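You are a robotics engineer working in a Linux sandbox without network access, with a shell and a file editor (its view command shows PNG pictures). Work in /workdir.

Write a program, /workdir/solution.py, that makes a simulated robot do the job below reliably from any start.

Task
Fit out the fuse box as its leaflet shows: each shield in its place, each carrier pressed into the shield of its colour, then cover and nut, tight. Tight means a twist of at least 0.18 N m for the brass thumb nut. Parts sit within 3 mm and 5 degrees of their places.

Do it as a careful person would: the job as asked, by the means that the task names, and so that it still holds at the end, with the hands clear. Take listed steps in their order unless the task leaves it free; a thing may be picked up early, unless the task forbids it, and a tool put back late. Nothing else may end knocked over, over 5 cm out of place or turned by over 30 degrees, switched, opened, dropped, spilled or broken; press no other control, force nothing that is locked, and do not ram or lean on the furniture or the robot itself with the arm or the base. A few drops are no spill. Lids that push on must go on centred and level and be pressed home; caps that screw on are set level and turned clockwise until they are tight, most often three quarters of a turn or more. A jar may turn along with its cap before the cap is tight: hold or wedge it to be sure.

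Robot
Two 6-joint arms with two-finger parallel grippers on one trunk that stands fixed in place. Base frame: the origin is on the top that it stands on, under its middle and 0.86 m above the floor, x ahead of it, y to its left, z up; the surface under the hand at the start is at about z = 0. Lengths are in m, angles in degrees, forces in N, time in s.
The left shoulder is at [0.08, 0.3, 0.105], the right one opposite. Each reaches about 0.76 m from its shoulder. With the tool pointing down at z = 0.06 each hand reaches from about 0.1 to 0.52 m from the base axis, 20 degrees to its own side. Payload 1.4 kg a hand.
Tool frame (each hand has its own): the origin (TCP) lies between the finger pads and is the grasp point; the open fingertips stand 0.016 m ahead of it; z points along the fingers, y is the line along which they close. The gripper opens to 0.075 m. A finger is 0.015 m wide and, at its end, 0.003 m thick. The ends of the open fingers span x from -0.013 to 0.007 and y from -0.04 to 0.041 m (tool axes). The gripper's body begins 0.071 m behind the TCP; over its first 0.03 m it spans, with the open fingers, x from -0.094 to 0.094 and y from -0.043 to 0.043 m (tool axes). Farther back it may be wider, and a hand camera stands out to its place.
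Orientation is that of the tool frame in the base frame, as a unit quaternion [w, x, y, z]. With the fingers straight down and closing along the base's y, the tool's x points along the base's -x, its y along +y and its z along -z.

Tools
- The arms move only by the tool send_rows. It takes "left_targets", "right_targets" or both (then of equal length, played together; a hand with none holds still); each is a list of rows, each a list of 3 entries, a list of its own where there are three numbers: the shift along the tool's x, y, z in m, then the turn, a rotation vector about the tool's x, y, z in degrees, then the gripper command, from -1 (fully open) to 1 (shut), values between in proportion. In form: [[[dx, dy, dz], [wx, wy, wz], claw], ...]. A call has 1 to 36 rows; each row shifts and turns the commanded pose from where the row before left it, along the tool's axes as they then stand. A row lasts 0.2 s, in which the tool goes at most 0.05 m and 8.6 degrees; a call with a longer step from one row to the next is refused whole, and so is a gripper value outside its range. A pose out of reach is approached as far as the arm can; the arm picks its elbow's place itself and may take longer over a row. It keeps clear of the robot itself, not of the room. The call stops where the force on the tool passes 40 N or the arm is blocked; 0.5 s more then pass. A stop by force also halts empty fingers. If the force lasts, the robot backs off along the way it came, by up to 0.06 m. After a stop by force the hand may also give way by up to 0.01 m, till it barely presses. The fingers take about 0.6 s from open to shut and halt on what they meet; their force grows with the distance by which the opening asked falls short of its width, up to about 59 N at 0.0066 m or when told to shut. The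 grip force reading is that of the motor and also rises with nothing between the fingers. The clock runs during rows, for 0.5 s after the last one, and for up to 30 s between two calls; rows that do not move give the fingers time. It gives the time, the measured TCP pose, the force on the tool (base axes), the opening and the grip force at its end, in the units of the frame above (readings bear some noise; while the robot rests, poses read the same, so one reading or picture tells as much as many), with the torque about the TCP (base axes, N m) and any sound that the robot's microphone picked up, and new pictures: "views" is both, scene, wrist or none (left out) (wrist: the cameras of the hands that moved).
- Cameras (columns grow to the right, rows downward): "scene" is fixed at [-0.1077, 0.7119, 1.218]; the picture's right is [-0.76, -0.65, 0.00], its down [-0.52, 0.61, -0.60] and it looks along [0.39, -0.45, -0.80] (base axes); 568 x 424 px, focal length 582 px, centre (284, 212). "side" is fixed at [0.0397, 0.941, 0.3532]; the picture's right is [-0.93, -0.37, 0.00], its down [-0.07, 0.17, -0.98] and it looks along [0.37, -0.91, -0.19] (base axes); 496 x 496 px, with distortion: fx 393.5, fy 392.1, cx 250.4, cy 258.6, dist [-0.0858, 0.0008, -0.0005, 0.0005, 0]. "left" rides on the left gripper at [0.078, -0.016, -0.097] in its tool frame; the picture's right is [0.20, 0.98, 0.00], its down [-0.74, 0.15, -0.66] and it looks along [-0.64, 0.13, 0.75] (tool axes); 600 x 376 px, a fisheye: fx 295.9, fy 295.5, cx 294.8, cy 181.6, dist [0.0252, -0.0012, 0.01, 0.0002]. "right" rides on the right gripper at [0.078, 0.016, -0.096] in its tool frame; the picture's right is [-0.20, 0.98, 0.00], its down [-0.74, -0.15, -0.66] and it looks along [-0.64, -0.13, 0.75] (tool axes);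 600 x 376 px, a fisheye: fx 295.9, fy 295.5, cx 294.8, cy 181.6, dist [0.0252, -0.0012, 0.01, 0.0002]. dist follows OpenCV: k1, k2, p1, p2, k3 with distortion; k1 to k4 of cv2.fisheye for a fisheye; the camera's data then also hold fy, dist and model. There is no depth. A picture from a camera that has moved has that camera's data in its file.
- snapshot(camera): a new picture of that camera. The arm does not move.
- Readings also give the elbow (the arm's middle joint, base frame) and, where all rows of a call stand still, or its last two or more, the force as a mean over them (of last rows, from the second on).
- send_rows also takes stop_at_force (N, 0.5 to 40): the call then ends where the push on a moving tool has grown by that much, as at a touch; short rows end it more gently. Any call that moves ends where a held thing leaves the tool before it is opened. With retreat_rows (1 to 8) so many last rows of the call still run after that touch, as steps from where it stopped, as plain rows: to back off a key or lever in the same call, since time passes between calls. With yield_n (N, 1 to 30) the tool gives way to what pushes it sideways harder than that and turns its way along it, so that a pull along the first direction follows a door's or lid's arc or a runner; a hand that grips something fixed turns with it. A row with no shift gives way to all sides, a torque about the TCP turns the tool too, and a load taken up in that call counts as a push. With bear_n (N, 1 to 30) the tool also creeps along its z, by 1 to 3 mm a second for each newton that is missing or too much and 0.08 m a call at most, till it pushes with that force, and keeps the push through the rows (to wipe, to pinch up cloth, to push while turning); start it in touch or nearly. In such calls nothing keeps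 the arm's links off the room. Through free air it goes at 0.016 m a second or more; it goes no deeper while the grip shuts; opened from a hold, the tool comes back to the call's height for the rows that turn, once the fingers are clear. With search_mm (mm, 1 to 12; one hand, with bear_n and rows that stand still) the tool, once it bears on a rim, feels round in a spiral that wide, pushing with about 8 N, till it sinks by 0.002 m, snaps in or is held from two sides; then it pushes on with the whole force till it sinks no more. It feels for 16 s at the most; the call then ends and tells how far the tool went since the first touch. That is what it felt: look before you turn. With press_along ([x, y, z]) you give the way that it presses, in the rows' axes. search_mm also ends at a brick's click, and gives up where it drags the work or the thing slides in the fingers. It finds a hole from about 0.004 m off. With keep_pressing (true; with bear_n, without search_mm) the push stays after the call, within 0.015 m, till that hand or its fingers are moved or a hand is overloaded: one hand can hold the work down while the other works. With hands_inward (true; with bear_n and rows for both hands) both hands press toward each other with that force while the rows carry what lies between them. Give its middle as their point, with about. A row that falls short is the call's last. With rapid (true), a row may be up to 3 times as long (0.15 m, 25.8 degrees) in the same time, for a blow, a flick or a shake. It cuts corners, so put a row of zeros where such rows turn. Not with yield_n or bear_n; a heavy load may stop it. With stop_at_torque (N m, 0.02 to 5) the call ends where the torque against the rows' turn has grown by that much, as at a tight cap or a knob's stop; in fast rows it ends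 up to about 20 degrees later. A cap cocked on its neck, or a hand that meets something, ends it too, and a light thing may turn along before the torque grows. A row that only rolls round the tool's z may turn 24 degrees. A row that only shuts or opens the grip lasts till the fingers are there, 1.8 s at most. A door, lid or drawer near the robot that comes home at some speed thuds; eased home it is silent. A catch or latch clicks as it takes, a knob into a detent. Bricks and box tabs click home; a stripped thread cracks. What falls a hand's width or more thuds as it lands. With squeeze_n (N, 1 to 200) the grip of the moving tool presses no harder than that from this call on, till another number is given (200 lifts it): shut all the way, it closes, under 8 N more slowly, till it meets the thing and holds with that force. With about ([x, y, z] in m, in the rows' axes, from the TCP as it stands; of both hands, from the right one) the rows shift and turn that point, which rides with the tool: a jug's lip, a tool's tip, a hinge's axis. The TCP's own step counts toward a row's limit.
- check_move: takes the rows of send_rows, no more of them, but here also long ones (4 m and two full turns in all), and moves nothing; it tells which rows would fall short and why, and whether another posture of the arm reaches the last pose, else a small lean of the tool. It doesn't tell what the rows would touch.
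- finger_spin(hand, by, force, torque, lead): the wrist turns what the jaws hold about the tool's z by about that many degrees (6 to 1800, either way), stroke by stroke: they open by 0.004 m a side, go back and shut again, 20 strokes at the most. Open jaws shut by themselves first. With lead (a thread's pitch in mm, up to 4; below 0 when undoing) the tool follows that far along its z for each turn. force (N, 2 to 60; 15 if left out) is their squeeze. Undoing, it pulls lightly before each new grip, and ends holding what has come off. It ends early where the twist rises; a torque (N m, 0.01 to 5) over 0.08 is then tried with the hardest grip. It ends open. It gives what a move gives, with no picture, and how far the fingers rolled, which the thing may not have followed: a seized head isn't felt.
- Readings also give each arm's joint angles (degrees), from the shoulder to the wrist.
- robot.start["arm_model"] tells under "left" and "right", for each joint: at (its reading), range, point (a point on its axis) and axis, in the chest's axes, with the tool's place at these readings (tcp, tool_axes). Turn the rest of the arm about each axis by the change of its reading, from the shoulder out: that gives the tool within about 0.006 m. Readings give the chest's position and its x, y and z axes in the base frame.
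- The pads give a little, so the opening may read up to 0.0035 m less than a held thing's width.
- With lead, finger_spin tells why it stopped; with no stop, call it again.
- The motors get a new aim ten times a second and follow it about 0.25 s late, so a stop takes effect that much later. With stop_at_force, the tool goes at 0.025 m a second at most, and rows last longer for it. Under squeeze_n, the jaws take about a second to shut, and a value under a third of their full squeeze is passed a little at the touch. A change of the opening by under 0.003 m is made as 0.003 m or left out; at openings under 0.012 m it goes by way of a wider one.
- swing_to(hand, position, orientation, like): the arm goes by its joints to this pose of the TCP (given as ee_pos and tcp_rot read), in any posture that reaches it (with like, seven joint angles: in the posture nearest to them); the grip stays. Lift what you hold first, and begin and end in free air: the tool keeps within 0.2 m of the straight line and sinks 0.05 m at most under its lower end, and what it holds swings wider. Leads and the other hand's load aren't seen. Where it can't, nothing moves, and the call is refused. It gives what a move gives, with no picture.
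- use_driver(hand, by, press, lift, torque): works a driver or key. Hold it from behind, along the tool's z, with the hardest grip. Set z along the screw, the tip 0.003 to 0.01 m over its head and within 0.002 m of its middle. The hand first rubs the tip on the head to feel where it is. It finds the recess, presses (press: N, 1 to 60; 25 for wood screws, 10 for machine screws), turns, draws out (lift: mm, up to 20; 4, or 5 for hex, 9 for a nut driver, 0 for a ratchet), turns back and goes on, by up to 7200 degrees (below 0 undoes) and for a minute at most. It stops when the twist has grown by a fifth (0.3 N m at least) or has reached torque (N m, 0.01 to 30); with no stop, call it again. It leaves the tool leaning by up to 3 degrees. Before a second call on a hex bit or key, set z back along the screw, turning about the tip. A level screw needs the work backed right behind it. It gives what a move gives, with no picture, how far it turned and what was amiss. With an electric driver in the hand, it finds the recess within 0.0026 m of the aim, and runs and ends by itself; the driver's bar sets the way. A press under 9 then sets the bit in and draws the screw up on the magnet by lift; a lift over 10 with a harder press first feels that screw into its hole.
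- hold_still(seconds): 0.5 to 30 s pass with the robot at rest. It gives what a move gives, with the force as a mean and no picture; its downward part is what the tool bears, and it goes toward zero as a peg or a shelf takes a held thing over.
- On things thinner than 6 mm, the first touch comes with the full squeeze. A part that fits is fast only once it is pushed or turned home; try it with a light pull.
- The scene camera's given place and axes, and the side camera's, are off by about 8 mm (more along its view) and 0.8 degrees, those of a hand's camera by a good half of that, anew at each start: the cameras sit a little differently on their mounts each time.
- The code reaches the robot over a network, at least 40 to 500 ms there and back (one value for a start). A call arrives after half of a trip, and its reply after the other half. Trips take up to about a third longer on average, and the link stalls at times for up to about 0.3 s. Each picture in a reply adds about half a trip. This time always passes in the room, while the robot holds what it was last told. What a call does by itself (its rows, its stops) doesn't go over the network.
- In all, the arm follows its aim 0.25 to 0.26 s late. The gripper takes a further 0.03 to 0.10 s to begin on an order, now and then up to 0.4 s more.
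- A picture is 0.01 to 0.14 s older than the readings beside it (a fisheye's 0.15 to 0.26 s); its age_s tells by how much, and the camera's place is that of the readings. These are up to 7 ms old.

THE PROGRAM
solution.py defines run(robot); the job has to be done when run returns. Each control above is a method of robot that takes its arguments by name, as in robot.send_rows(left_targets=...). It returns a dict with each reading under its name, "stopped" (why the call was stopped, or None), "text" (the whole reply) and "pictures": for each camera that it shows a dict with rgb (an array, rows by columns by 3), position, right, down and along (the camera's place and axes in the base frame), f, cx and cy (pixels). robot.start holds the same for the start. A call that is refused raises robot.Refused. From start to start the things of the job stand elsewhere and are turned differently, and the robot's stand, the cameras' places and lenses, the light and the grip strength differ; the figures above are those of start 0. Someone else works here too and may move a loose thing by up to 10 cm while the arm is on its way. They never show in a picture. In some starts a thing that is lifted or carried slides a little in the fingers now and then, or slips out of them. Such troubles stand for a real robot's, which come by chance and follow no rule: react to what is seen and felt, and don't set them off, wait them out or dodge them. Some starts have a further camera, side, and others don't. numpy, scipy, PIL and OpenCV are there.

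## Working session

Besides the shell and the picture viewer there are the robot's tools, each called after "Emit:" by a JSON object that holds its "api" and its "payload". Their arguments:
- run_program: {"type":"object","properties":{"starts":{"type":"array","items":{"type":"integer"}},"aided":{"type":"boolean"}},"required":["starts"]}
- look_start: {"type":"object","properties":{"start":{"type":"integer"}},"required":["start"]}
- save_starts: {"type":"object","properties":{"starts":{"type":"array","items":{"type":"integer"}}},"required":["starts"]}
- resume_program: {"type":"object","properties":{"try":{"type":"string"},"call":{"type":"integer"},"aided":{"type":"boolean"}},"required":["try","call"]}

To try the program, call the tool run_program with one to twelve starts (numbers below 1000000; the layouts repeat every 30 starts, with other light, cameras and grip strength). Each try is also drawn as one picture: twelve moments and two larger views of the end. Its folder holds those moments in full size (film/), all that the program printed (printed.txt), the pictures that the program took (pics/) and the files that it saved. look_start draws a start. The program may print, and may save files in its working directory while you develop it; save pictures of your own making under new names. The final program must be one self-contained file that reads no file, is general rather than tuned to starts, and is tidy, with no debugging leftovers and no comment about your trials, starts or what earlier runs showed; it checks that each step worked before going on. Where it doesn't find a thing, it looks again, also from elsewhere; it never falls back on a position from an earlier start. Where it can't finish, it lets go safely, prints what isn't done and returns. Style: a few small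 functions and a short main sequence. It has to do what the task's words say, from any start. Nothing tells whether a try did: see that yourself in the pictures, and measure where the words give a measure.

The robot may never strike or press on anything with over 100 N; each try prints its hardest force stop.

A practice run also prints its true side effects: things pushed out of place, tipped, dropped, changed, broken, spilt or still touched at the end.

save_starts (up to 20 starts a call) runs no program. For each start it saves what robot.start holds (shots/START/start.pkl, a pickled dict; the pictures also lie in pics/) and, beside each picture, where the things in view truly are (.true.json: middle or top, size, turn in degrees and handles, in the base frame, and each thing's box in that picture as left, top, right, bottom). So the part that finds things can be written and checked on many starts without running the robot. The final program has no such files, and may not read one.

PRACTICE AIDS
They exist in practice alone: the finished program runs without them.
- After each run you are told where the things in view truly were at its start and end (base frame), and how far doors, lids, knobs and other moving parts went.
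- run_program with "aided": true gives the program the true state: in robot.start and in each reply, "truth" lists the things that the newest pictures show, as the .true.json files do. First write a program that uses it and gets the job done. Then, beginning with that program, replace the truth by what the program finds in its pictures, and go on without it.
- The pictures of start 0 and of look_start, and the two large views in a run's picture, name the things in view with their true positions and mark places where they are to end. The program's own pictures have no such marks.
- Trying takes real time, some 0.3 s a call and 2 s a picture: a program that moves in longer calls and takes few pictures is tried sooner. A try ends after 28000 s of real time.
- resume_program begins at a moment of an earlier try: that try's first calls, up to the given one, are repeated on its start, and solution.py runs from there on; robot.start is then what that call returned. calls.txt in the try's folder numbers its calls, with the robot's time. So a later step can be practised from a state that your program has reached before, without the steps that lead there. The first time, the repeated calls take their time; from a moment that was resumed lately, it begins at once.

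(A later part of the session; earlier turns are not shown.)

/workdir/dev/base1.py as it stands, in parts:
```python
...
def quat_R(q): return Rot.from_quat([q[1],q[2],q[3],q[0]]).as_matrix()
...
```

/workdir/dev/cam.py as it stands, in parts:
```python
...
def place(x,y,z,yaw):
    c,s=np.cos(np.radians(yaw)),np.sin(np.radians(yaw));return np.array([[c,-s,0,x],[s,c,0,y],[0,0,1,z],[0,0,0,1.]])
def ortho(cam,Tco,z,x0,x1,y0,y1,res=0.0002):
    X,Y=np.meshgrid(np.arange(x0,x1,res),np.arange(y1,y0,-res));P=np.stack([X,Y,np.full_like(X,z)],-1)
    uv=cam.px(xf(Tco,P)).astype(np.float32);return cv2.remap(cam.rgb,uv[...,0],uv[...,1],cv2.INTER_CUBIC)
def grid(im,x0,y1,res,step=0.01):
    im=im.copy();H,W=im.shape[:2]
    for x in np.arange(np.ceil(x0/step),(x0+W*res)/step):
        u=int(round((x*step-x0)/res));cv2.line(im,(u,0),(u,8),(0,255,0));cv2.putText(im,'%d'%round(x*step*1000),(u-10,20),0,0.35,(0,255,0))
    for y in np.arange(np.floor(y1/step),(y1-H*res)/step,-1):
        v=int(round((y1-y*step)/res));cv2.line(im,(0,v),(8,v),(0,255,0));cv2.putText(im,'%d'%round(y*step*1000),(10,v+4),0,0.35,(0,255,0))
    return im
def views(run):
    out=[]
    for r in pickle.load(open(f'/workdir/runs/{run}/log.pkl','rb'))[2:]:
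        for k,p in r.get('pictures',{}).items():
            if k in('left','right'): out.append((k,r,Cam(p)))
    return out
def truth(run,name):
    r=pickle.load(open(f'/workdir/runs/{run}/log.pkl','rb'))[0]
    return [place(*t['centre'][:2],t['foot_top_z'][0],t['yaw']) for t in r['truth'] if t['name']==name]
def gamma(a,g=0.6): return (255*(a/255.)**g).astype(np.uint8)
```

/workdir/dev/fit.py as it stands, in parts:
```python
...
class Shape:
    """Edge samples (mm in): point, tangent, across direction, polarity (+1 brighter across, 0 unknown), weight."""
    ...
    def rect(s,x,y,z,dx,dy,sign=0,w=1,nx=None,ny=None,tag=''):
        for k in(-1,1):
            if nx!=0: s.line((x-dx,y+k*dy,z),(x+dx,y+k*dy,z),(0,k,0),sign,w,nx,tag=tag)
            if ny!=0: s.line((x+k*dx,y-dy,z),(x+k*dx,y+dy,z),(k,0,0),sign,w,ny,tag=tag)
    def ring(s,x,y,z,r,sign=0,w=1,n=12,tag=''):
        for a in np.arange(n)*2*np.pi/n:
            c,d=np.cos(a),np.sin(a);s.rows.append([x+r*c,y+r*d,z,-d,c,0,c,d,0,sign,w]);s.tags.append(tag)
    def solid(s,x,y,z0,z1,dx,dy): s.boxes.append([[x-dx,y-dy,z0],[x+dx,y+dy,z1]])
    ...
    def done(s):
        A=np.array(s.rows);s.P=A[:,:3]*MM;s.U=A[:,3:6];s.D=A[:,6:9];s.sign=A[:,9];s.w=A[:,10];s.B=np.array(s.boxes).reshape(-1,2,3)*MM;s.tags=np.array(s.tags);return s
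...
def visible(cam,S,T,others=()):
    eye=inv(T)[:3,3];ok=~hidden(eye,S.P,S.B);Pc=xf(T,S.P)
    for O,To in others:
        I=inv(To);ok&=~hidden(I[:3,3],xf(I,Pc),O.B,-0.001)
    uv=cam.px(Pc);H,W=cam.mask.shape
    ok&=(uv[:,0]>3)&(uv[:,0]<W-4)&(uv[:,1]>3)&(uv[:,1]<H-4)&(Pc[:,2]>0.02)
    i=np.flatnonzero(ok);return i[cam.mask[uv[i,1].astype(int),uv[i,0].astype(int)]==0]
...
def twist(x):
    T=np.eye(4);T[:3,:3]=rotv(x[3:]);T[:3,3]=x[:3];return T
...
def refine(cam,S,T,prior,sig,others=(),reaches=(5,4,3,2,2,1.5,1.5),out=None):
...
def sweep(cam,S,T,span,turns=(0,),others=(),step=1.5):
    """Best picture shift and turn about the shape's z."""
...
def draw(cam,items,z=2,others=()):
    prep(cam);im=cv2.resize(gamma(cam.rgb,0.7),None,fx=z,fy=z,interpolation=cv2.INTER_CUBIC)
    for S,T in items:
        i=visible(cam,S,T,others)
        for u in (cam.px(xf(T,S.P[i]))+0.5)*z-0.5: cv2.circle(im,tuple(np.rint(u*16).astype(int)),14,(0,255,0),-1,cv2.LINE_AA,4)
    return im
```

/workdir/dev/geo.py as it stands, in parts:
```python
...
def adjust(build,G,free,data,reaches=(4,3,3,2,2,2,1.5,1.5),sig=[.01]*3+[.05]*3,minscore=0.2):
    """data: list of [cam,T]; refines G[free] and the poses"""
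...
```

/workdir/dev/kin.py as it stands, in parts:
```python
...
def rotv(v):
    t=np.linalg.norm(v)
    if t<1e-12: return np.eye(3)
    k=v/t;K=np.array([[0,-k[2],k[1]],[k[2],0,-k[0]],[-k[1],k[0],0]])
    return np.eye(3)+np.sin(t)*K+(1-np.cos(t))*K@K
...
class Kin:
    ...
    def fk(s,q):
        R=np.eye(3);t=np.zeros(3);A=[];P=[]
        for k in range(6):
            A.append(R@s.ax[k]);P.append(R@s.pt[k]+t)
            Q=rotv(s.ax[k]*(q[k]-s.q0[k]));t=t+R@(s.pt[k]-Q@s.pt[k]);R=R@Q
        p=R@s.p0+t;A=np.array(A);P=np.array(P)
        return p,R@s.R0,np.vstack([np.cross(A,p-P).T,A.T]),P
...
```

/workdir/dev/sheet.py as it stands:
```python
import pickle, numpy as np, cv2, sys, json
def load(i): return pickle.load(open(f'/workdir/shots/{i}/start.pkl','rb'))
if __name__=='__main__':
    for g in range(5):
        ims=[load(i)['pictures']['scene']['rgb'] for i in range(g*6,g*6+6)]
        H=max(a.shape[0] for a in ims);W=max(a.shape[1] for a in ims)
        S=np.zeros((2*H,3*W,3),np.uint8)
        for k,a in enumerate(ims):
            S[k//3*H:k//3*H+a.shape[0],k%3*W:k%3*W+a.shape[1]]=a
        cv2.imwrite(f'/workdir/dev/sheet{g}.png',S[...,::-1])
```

View /workdir/dev/t.png

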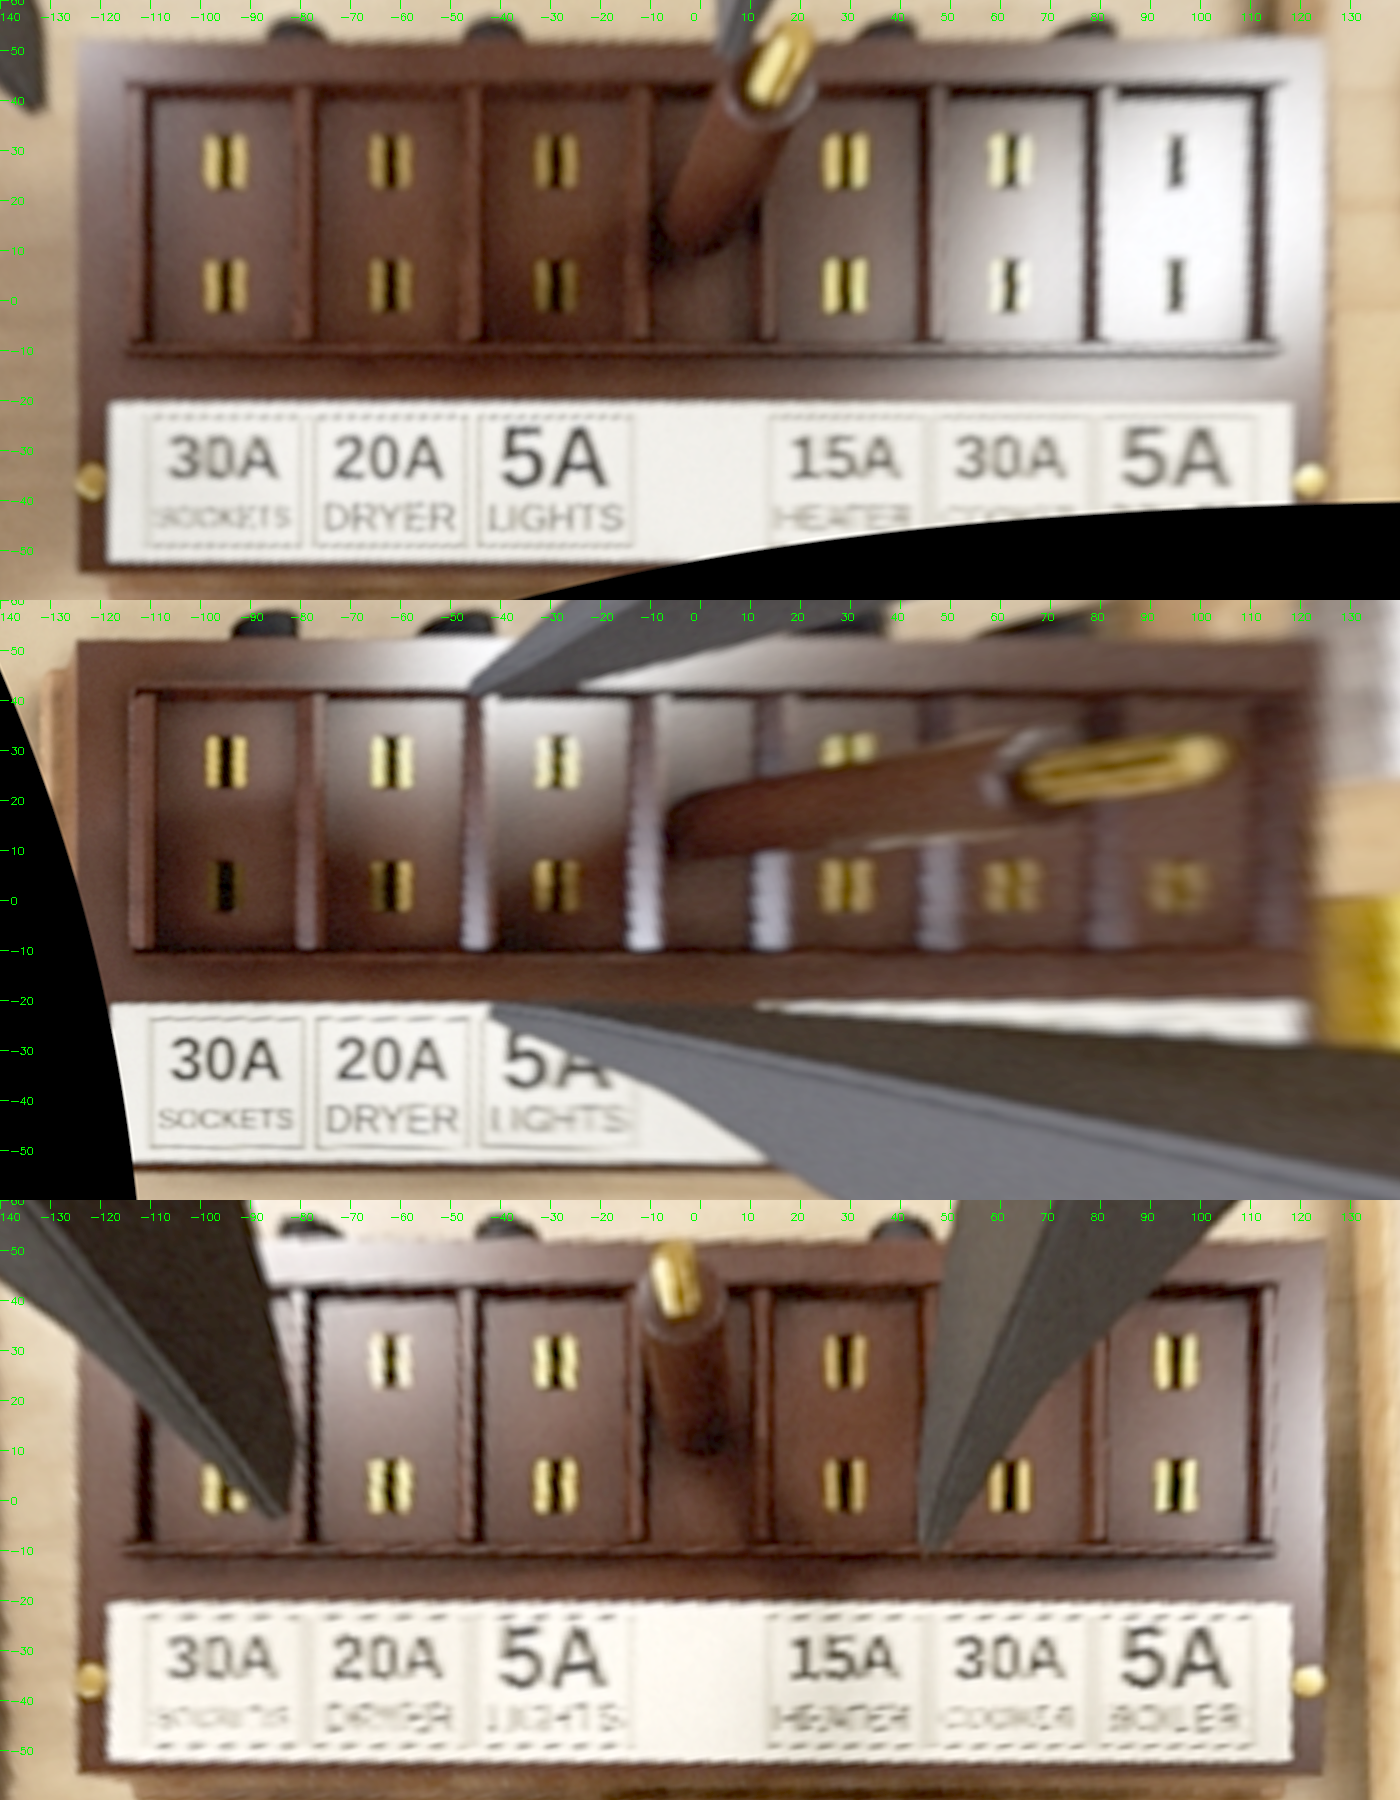

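```bash
cd /workdir/dev; cat > t5.py <<'E'
from geo import *
import t3
np.set_printoptions(precision=2,suppress=True,linewidth=200)
G=dict(top=30.,bx=124.75,b0=-68.5,b1=36.5,w1=29.,pitch=33.,cy=12.5,sx=1.42,sy=4.92,brass=3.93,lx=118.,l0=-35.7,l1=-67.4,lz=.4,cz=.33,screw=121.1,scy=-51.5,scz=.9,px=125.,p0=-70.,p1=39.,pz=8.7,bz=9.,gz=0.,rz=4.,rw=1.5,ry=25.,ryo=27.,ryz=3.,pr=8.,pt=71.,st=88.,sr=3.)
def base(g):
    S=Shape();t=g['top'];yc,dy=(g['b0']+g['b1'])/2,(g['b1']-g['b0'])/2
    S.solid(0,yc,9,t,g['bx'],dy);S.rect(0,yc,t,g['bx'],dy,0,0.5,40,20,'top')
    S.rect(0,yc,g['bz'],g['bx'],dy,0,0.1,20,10,'bot')
    S.solid(0,yc,0,8,124,54)
    S.rect(0,(g['p0']+g['p1'])/2,g['gz'],g['px'],(g['p1']-g['p0'])/2,0,0.05,20,10,'pl')
    S.rect(0,(g['l0']+g['l1'])/2,t+g['lz'],g['lx'],(g['l0']-g['l1'])/2,-1,1,50,10,'label')
    for k in(-1,1):
        S.ring(k*g['screw'],g['scy'],t+g['scz'],3,0,0.1,8,'screw')
        for j in range(4):
            x=k*(g['w1']+(j-.5)*g['pitch']);S.solid(x,0,t,t+g['rz'],g['rw'],25)
            S.rect(x,0,t+g['rz'],g['rw'],20,0,0.1,0,5,'ribt');S.rect(x,0,t,g['rw'],20,0,0.1,0,5,'ribb')
        yy,dd=k*(g['ry']+g['ryo'])/2,(g['ryo']-g['ry'])/2
        S.solid(0,yy,t,t+g['ryz'],114,dd);S.rect(0,yy,t+g['ryz'],110,dd,0,0.05,20,0,'railt');S.rect(0,yy,t,110,dd,0,0.05,20,0,'railb')
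        for j in range(3):
            x=k*(g['w1']+j*g['pitch'])
            for m in(-1,1):
                y=m*g['cy'];z=t+g['cz']
                S.rect(x,y,z,g['sx'],g['sy'],1,1,1,3,'slot')
                S.rect(x,y,z,g['brass'],g['sy'],-1,0.5,0,3,'brass')
                for a in(-1,1): S.rect(x+a*(g['brass']+g['sx'])/2,y,z,1.3,g['sy'],-1,1,1,0,'brassend')
    S.solid(0,0,t,g['pt'],6,6);S.solid(0,0,t,88,2.5,2.5)
    S.ring(0,0,g['pt'],g['pr'],0,0.1,16,'pil');S.ring(0,0,g['st'],g['sr'],0,0.1,12,'stud');S.ring(0,0,g['pt'],g['sr'],0,0.1,12,'stud0')
    return S.done()
if __name__=='__main__':
    D=pickle.load(open('D.pkl','rb'));fit.BIAS=-0.08
    S=base(G);out=[]
    for run,side,r,c,T,s,n in D:
        B=truth(run,'fuse box base')[0]@place(0,0.0135,0,0);T0=inv(c.T)@B
        best=(None,-1)
        for Ti in (T@place(0,0.0152,0,0),sweep(c,S,T0,36,(-4,-2,0,2,4))[0]):
            T,s=refine(c,S,Ti,Ti,[.01]*3+[.05]*3,reaches=(6,5,5,4,3,3,2,2))
            if s>best[1]: best=(T,s)
        del c.grad
        out.append([run,side,r,c,best[0],best[1],len(visible(c,S,best[0]))])
    D=out;print(np.array([d[5] for d in D]))
    keep=[k for k,d in enumerate(D) if d[5]>0.45 and d[6]>250 and not (d[1]=='left' and 15<=k%39<=27)]
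    data=[[D[k][3],D[k][4]] for k in keep];print(len(data))
    G=adjust(base,G,[k for k in G if k not in('pitch','top')],data,reaches=(4,4,3,3,2,2,2,1.5,1.5))
    S=base(G)
    for d in D: d[4],d[5]=refine(d[3],S,d[4],d[4],[.01]*3+[.05]*3,reaches=(3,3,2,2,1.5,1.5))
    cv2.imwrite('t.png',np.vstack([np.hstack([draw(D[k][3],[(S,D[k][4])],3)[:650,500:1400] for k in ks]) for ks in((3,10),(12,33))])[...,::-1])
    for d in D: del d[3].img
    pickle.dump(D,open('D2.pkl','wb'))
E
python3 t5.py
```

```text
[0.57 0.64 0.63 0.64 0.64 0.59 0.64 0.65 0.6  0.53 0.48 0.49 0.58 0.64 0.55 0.53 0.53 0.54 0.52 0.55 0.55 0.52 0.67 0.66 0.66 0.67 0.67 0.67 0.42 0.21 0.43 0.35 0.4  0.49 0.51 0.53 0.54 0.46 0.48
 0.72 0.69 0.71 0.69 0.69 0.64 0.6  0.67 0.59 0.59 0.52 0.5  0.6  0.62 0.49 0.24 0.24 0.25 0.25 0.23 0.27 0.24 0.57 0.56 0.56 0.59 0.51 0.61 0.25 0.21 0.52 0.48 0.47 0.55 0.52 0.49 0.48 0.46 0.41
 0.64 0.65 0.67 0.65 0.64 0.55 0.6  0.37 0.56 0.56 0.52 0.61 0.57 0.47 0.38 0.39 0.39 0.39 0.36 0.39 0.38 0.52 0.52 0.52 0.56 0.54 0.56 0.19 0.46 0.28 0.21 0.22 0.19 0.27 0.29 0.29 0.34 0.33]
55
4 score 0.698 rms 0.363 bias -0.16
4 score 0.745 rms 0.308 bias -0.14
3 score 0.713 rms 0.263 bias -0.12
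3 score 0.714 rms 0.262 bias -0.11
2 score 0.636 rms 0.218 bias -0.10
2 score 0.638 rms 0.216 bias -0.09
2 score 0.638 rms 0.216 bias -0.08
1.5 score 0.571 rms 0.187 bias -0.06
1.5 score 0.572 rms 0.186 bias -0.05
{'top': 30.0, 'bx': 124.72, 'b0': -67.44, 'b1': 37.06, 'w1': 28.9, 'pitch': 33.0, 'cy': 12.39, 'sx': 1.45, 'sy': 4.91, 'brass': 3.89, 'lx': 117.94, 'l0': -35.77, 'l1': -67.38, 'lz': 0.38, 'cz': 0.36, 'screw': 121.1, 'scy': -51.57, 'scz': 0.81, 'px': 126.01, 'p0': -69.68, 'p1': 40.03, 'pz': 8.7, 'bz': 8.24, 'gz': 0.93, 'rz': 4.14, 'rw': 0.99, 'ry': 25.73, 'ryo': 25.73, 'ryz': 4.32, 'pr': 7.13, 'pt': 72.53, 'st': 87.08, 'sr': 2.58}
```

View /workdir/dev/t.png

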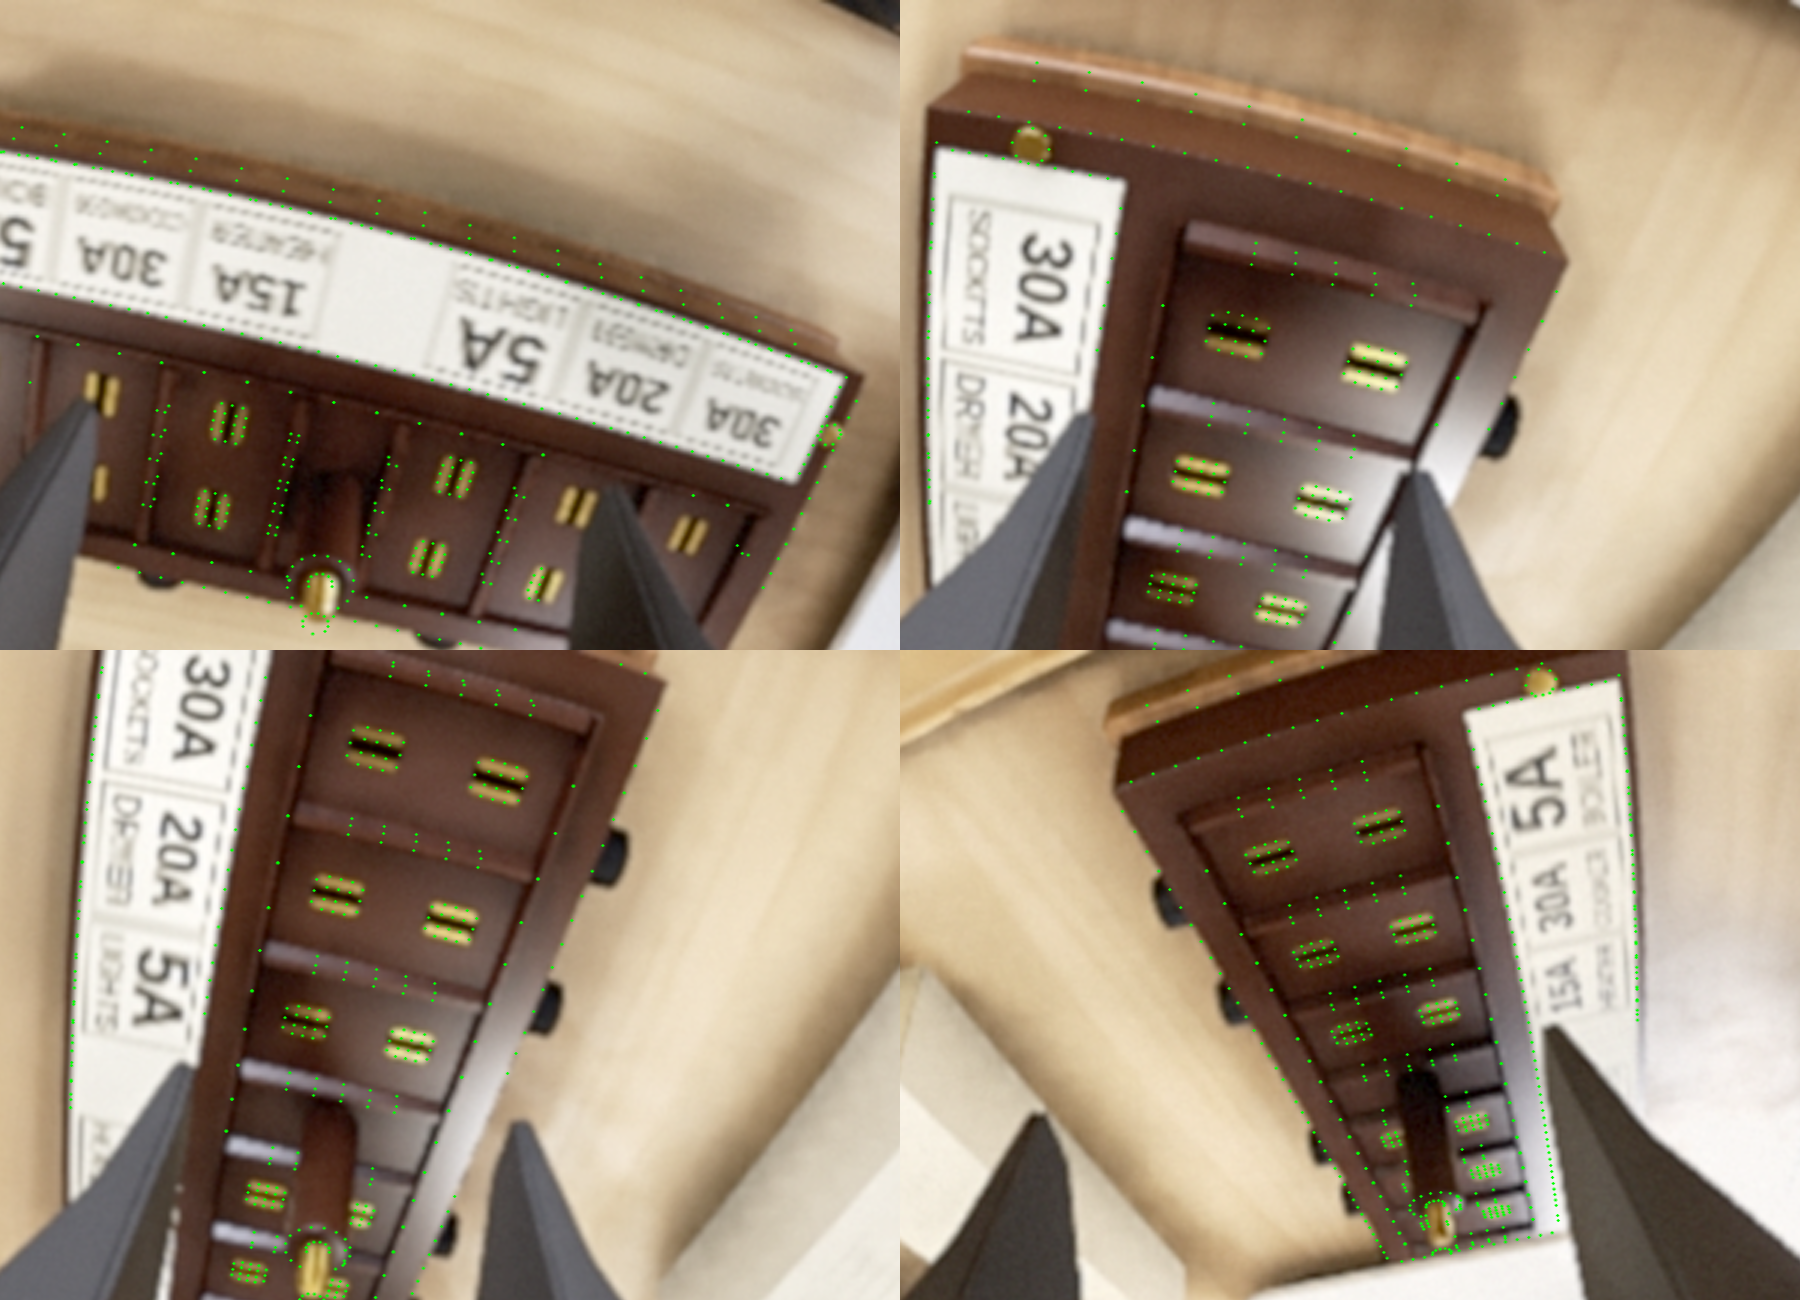

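```bash
cd /workdir/dev; cat > t6.py <<'E'
from geo import *
from kin import *
from base1 import quat_R
from scipy.optimize import least_squares
np.set_printoptions(precision=1,suppress=True,linewidth=200)
D=pickle.load(open('D2.pkl','rb'))
o=[]
Rx=np.eye(4);Rx[:3,:3]=np.array([[0,0,1],[1,0,0],[0,1,0]])  # ortho x->shape y, ortho y->shape z, ortho z->shape x
for k,x in((12,0),(39+12,0),(33,0),(10,-.125),(39+10,-.125),(30,.125)):
    c,T=D[k][3],D[k][4]
    y0=-0.03 if x==0 else 0.0
    o.append(grid(gamma(ortho(c,T@Rx,x,y0,y0+0.06,-0.015,0.095,0.0002)),y0,0.095,0.0002,0.005))
cv2.imwrite('t.png',np.hstack(o)[...,::-1])
for run in('004_start0','004_start3','004_start11'):
    B=truth(run,'fuse box base')[0]@place(0,0.0135,0.005,0);L0=pickle.load(open(f'/workdir/runs/{run}/log.pkl','rb'))[0]
    for side in('left','right'):
        K=Kin(L0,side);E=[d for d in D if d[0]==run and d[1]==side and d[5]>0.42]
        if len(E)<3: continue
        print(run,side,len(E))
        def tool(r): T=np.eye(4);T[:3,:3]=quat_R(r[side+'_tcp_rot']);T[:3,3]=r[side+'_ee_pos'];return T
        M=inv(tool(E[0][2]))@E[0][3].T
        for d in E[:14:2]+E[14::5]:
            Tt=B@inv(d[4])@inv(M);Tr=tool(d[2]);print('   ',np.array(d[2][side+'_joint angles'])[J],(Tt[:3,3]-Tr[:3,3])*1000,np.degrees(Rot.from_matrix(Tt[:3,:3]@Tr[:3,:3].T).as_rotvec()))
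        if side=='right': continue
        def res(x,full=False):
            o=[]
            for d in E:
                q=np.radians(np.array(d[2][side+'_joint angles'])[J]);p0,R0,Jm,P=K.fk(q)
                tau=np.array([0,np.hypot(*(P[3]-P[1])[:2]),np.hypot(*(P[3]-P[2])[:2]),0,0,0])
                dq=x[:6]+np.r_[0,x[12],x[13],0,0,0]*tau
                Tr=tool(d[2]);v=Jm@dq;Tt=np.eye(4);Tt[:3,:3]=rotv(v[3:])@Tr[:3,:3];Tt[:3,3]=Tr[:3,3]+v[:3]
                Tm=B@twist(x[14:20])@inv(d[4])@inv(M@twist(x[6:12]))
                o.append(np.r_[(Tm[:3,3]-Tt[:3,3])*1000,np.degrees(Rot.from_matrix(Tm[:3,:3]@Tt[:3,:3].T).as_rotvec())])
            o=np.array(o)
            return o if full else np.r_[(o*[1,1,1,2,2,2]).ravel(),x[:6]/0.03,x[6:9]/0.004,x[9:12]/0.01,x[12:14]/0.1,x[14:20]/[.001,.001,.003,.0001,.0001,.006]]
        x=least_squares(res,np.zeros(20),loss='soft_l1').x
        print('  dq',np.degrees(x[:6]),'mount',x[6:9]*1000,np.degrees(x[9:12]),'sag',np.degrees(x[12:14]),'base',x[14:17]*1000);o=res(x,True);print('  rms',np.round(np.sqrt((o*o).mean(0)),2).tolist(),'max',np.abs(o).max(0))
E
python3 t6.py
```

```text
004_start0 left 28
    [ 30.8  -8.2 101.9  86.3  89.8  30.7] [-5.1  4.2 -0.4] [-2.4  0.7  1.7]
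    [ 39.1   2.5 102.   75.8  89.9  39.1] [-4.4  3.9 -1.3] [-2.   0.9  1.8]
    [ 35.8  -3.5 102.2  81.8  89.8  -8.7] [-1.8  3.6 -2.6] [-2.4  0.9  2.1]
    [ 53.4   8.8  94.2  77.3  89.8 -36.9] [ 0.5 -1.4 -4.2] [-1.4  1.7  1.9]
    [ 34.9 -10.  112.3  77.7  89.6 -54.6] [ 0.3  0.1 -4.1] [-2.6  1.1  1.8]
    [ 20.7 -14.8 127.6  67.8  89.7 -69.1] [ 2.3  0.3 -4.9] [-3.1  0.7  1.8]
    [ 28.3 -12.6 116.9  75.5  89.7 -61.9] [ 1.2  0.7 -4.2] [-2.9  1.   1.8]
    [ 49.5   4.7 109.6  65.6  89.7 -40.8] [ 2.5 -0.4 -5.3] [-2.1  1.9  2. ]
    [ 52.9   9.9 104.   66.   89.8 -37.3] [ 2.3 -0.8 -5.5] [-1.8  2.   2. ]
    [ 52.7   8.6  96.9  74.2  89.7 -37.4] [ 1.3 -1.7 -4.8] [-1.7  1.9  1.7]
  dq [-1.5  0.4 -0.8  1.  -2.3  0.2] mount [ 6.  -2.4  3.3] [-0.2 -0.  -0.3] sag [ 1.5 -5.3] base [2.  7.4 4.8]
  rms [0.55, 0.91, 0.77, 0.22, 0.15, 0.13] max [1.1 2.1 1.9 0.5 0.5 0.3]
004_start0 right 7
    [ 62.9  26.6  72.   61.4  79.8 -25.5] [ 2.  -2.2  0. ] [-1.  -1.3  0.7]
    [ 62.2  23.8  74.9  62.   84.  -16.7] [ 1.7 -2.2  0.3] [-1.  -1.1  0.8]
    [ 62.2  23.8  74.9  62.   84.  -16.7] [ 1.9 -2.3  0.2] [-0.9 -1.1  1. ]
    [ 62.2  23.8  74.9  62.   84.  -16.7] [ 1.8 -2.1  0.2] [-1.  -1.2  1. ]
004_start3 left 21
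    [ 17.3 -12.6 105.8  86.8  89.7  16.9] [0.7 3.3 4.7] [ 1.4  3.8 -3.7]
    [ 29.2  -4.2 108.6  75.5  89.8  28.8] [3.1 4.7 3.4] [ 2.5  3.2 -3.6]
    [ 24.4  -9.1 107.4  81.8  89.9 -20.1] [1.8 6.  4.8] [ 2.2  3.8 -3.4]
    [ 46.4  -0.2 103.8  76.4  89.6 -44.1] [7.5 9.5 3.4] [ 4.2  2.8 -3.6]
    [ 21.9 -15.2 116.7  78.4  89.6 -67.8] [2.  5.8 2.1] [ 2.2  3.9 -3.7]
    [  4.9 -17.  128.7  68.3  90.  -85.1] [ 0.4  2.4 -0.2] [ 0.8  4.7 -3.6]
    [ 13.1 -16.3 120.   76.1  89.8 -77.2] [1.3 4.1 1. ] [ 1.5  4.4 -3.7]
    [ 40.8  -2.8 118.4  64.3  89.5 -49.6] [6.7 8.8 1.9] [ 3.7  3.3 -3.7]
    [ 45.7   0.5 105.4  74.1  90.  -44.7] [  7.9 -22.2   3.5] [ 3.2  3.1 -3.3]
  dq [-0.3  2.5 -0.7  4.3  0.8 -3.9] mount [-1.3 -0.4 -1.7] [ 0.2 -0.6  0.1] sag [-5. -3.] base [ -2.8 -12.2   1.5]
  rms [0.58, 6.82, 0.87, 0.43, 0.22, 0.18] max [ 2.2 31.2  2.1  0.6  0.4  0.6]
004_start3 right 8
    [ 60.   59.3  17.9  84.1  79.3 -28.3] [-0.6  2.  -3.1] [-0.8 -2.8 -1.1]
    [ 59.3  44.7  46.3  63.8  75.7 -27.5] [-2.9  2.2 -3.8] [-0.8 -2.5 -1.1]
    [ 59.5  49.6  35.6  77.2  83.4 -19.3] [-1.3  1.3 -2. ] [-0.9 -3.  -1. ]
    [ 59.5  49.4  35.3  77.1  83.4 -19.3] [-1.   1.3 -1.9] [-0.8 -3.  -1.2]
004_start11 left 19
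    [18.7 11.6 91.7 76.9 89.6 18.4] [0.6 2.2 3.8] [0.6 2.2 1.5]
    [28.3 19.2 84.8 84.9 85.6 28. ] [2.7 2.4 3.6] [1.1 1.6 1.4]
    [ 39.7  18.9  79.2  82.1  89.7 -50.1] [-1.3  7.6  2.6] [2.  2.5 1.7]
    [ 41.2  16.5  84.   66.5  75.3 -47.1] [-2.9  7.  -1. ] [2.4 2.6 1.1]
    [ 22.9   7.8 106.3  66.2  89.8 -66.9] [-4.1  7.5  2.1] [0.9 2.8 1.2]
    [ 27.8   9.8  95.3  75.2  89.8 -62.4] [-3.2  7.8  2.4] [1.2 2.5 1.5]
    [ 43.8  26.   82.5  71.8  89.6 -46.4] [-1.1  6.8  1. ] [2.1 2.8 1.2]
    [ 46.9  31.3  65.4  83.1  89.7 -43.2] [0.4 6.3 1.1] [2.4 2.2 1.5]
  dq [-0.8  1.9 -0.2  1.1  0.5  0.7] mount [-1.2  3.1 -4.2] [ 0.2 -0.6 -0.4] sag [-0.3 -0.5] base [-0.2 -0.3 -4.5]
  rms [0.87, 0.95, 0.77, 0.34, 0.23, 0.17] max [2.8 1.7 2.1 0.6 0.6 0.5]
```

View /workdir/dev/t.png

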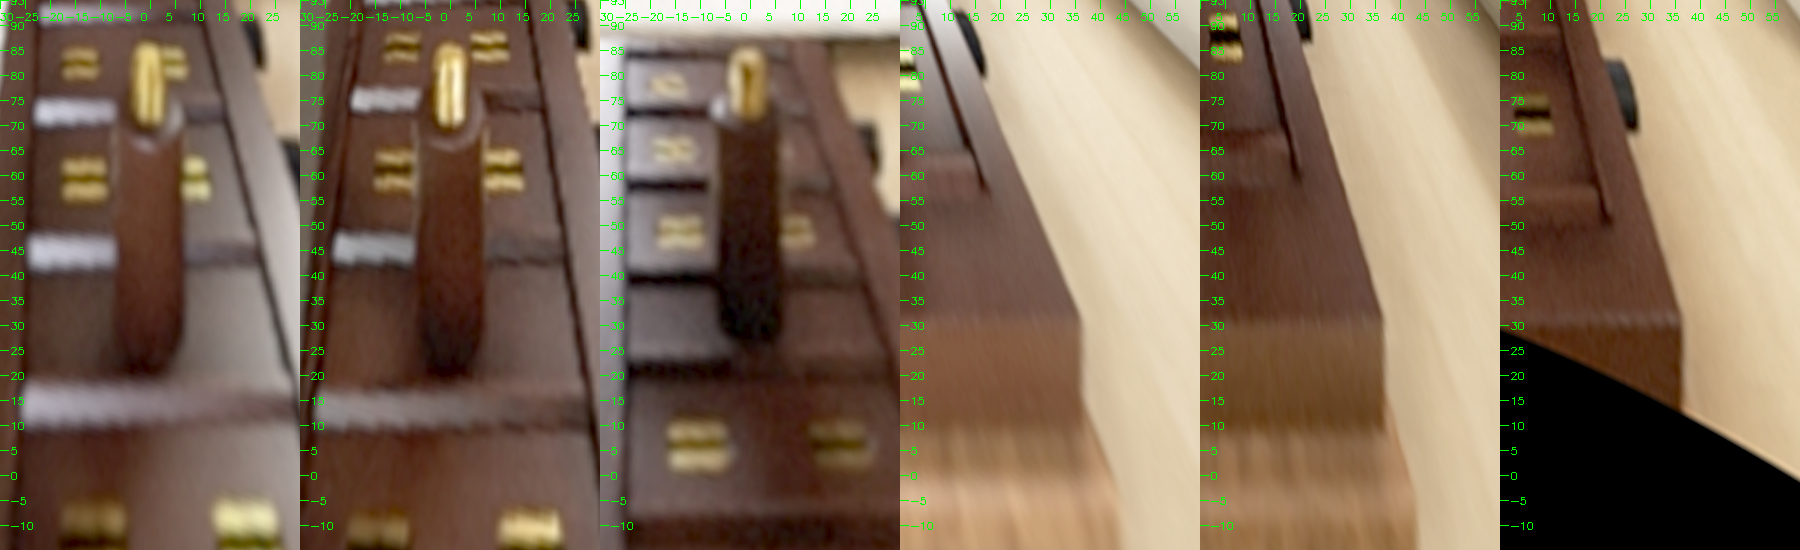

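```bash
cd /workdir
cd dev; cat > t7.py <<'E'
from geo import *
from sheet import load
o=[]
for i in (0,1,2,3,4,5):
    a=load(i)['pictures']['left']['rgb'];o.append(cv2.resize(np.hstack([a[115:190,160:220],a[135:210,345:405]]),None,fx=5,fy=5,interpolation=cv2.INTER_CUBIC))
V=views('004_start0')
p=[cv2.resize(gamma(V[k][2].rgb,0.5)[90:376,40:490],None,fx=2,fy=2,interpolation=cv2.INTER_CUBIC) for k in (23,25)]
cv2.imwrite('t.png',np.vstack([gamma(np.hstack(o[:3])),gamma(np.hstack(o[3:])),np.hstack(p)])[...,::-1])
E
python3 t7.py
```

```text
(no output)
```

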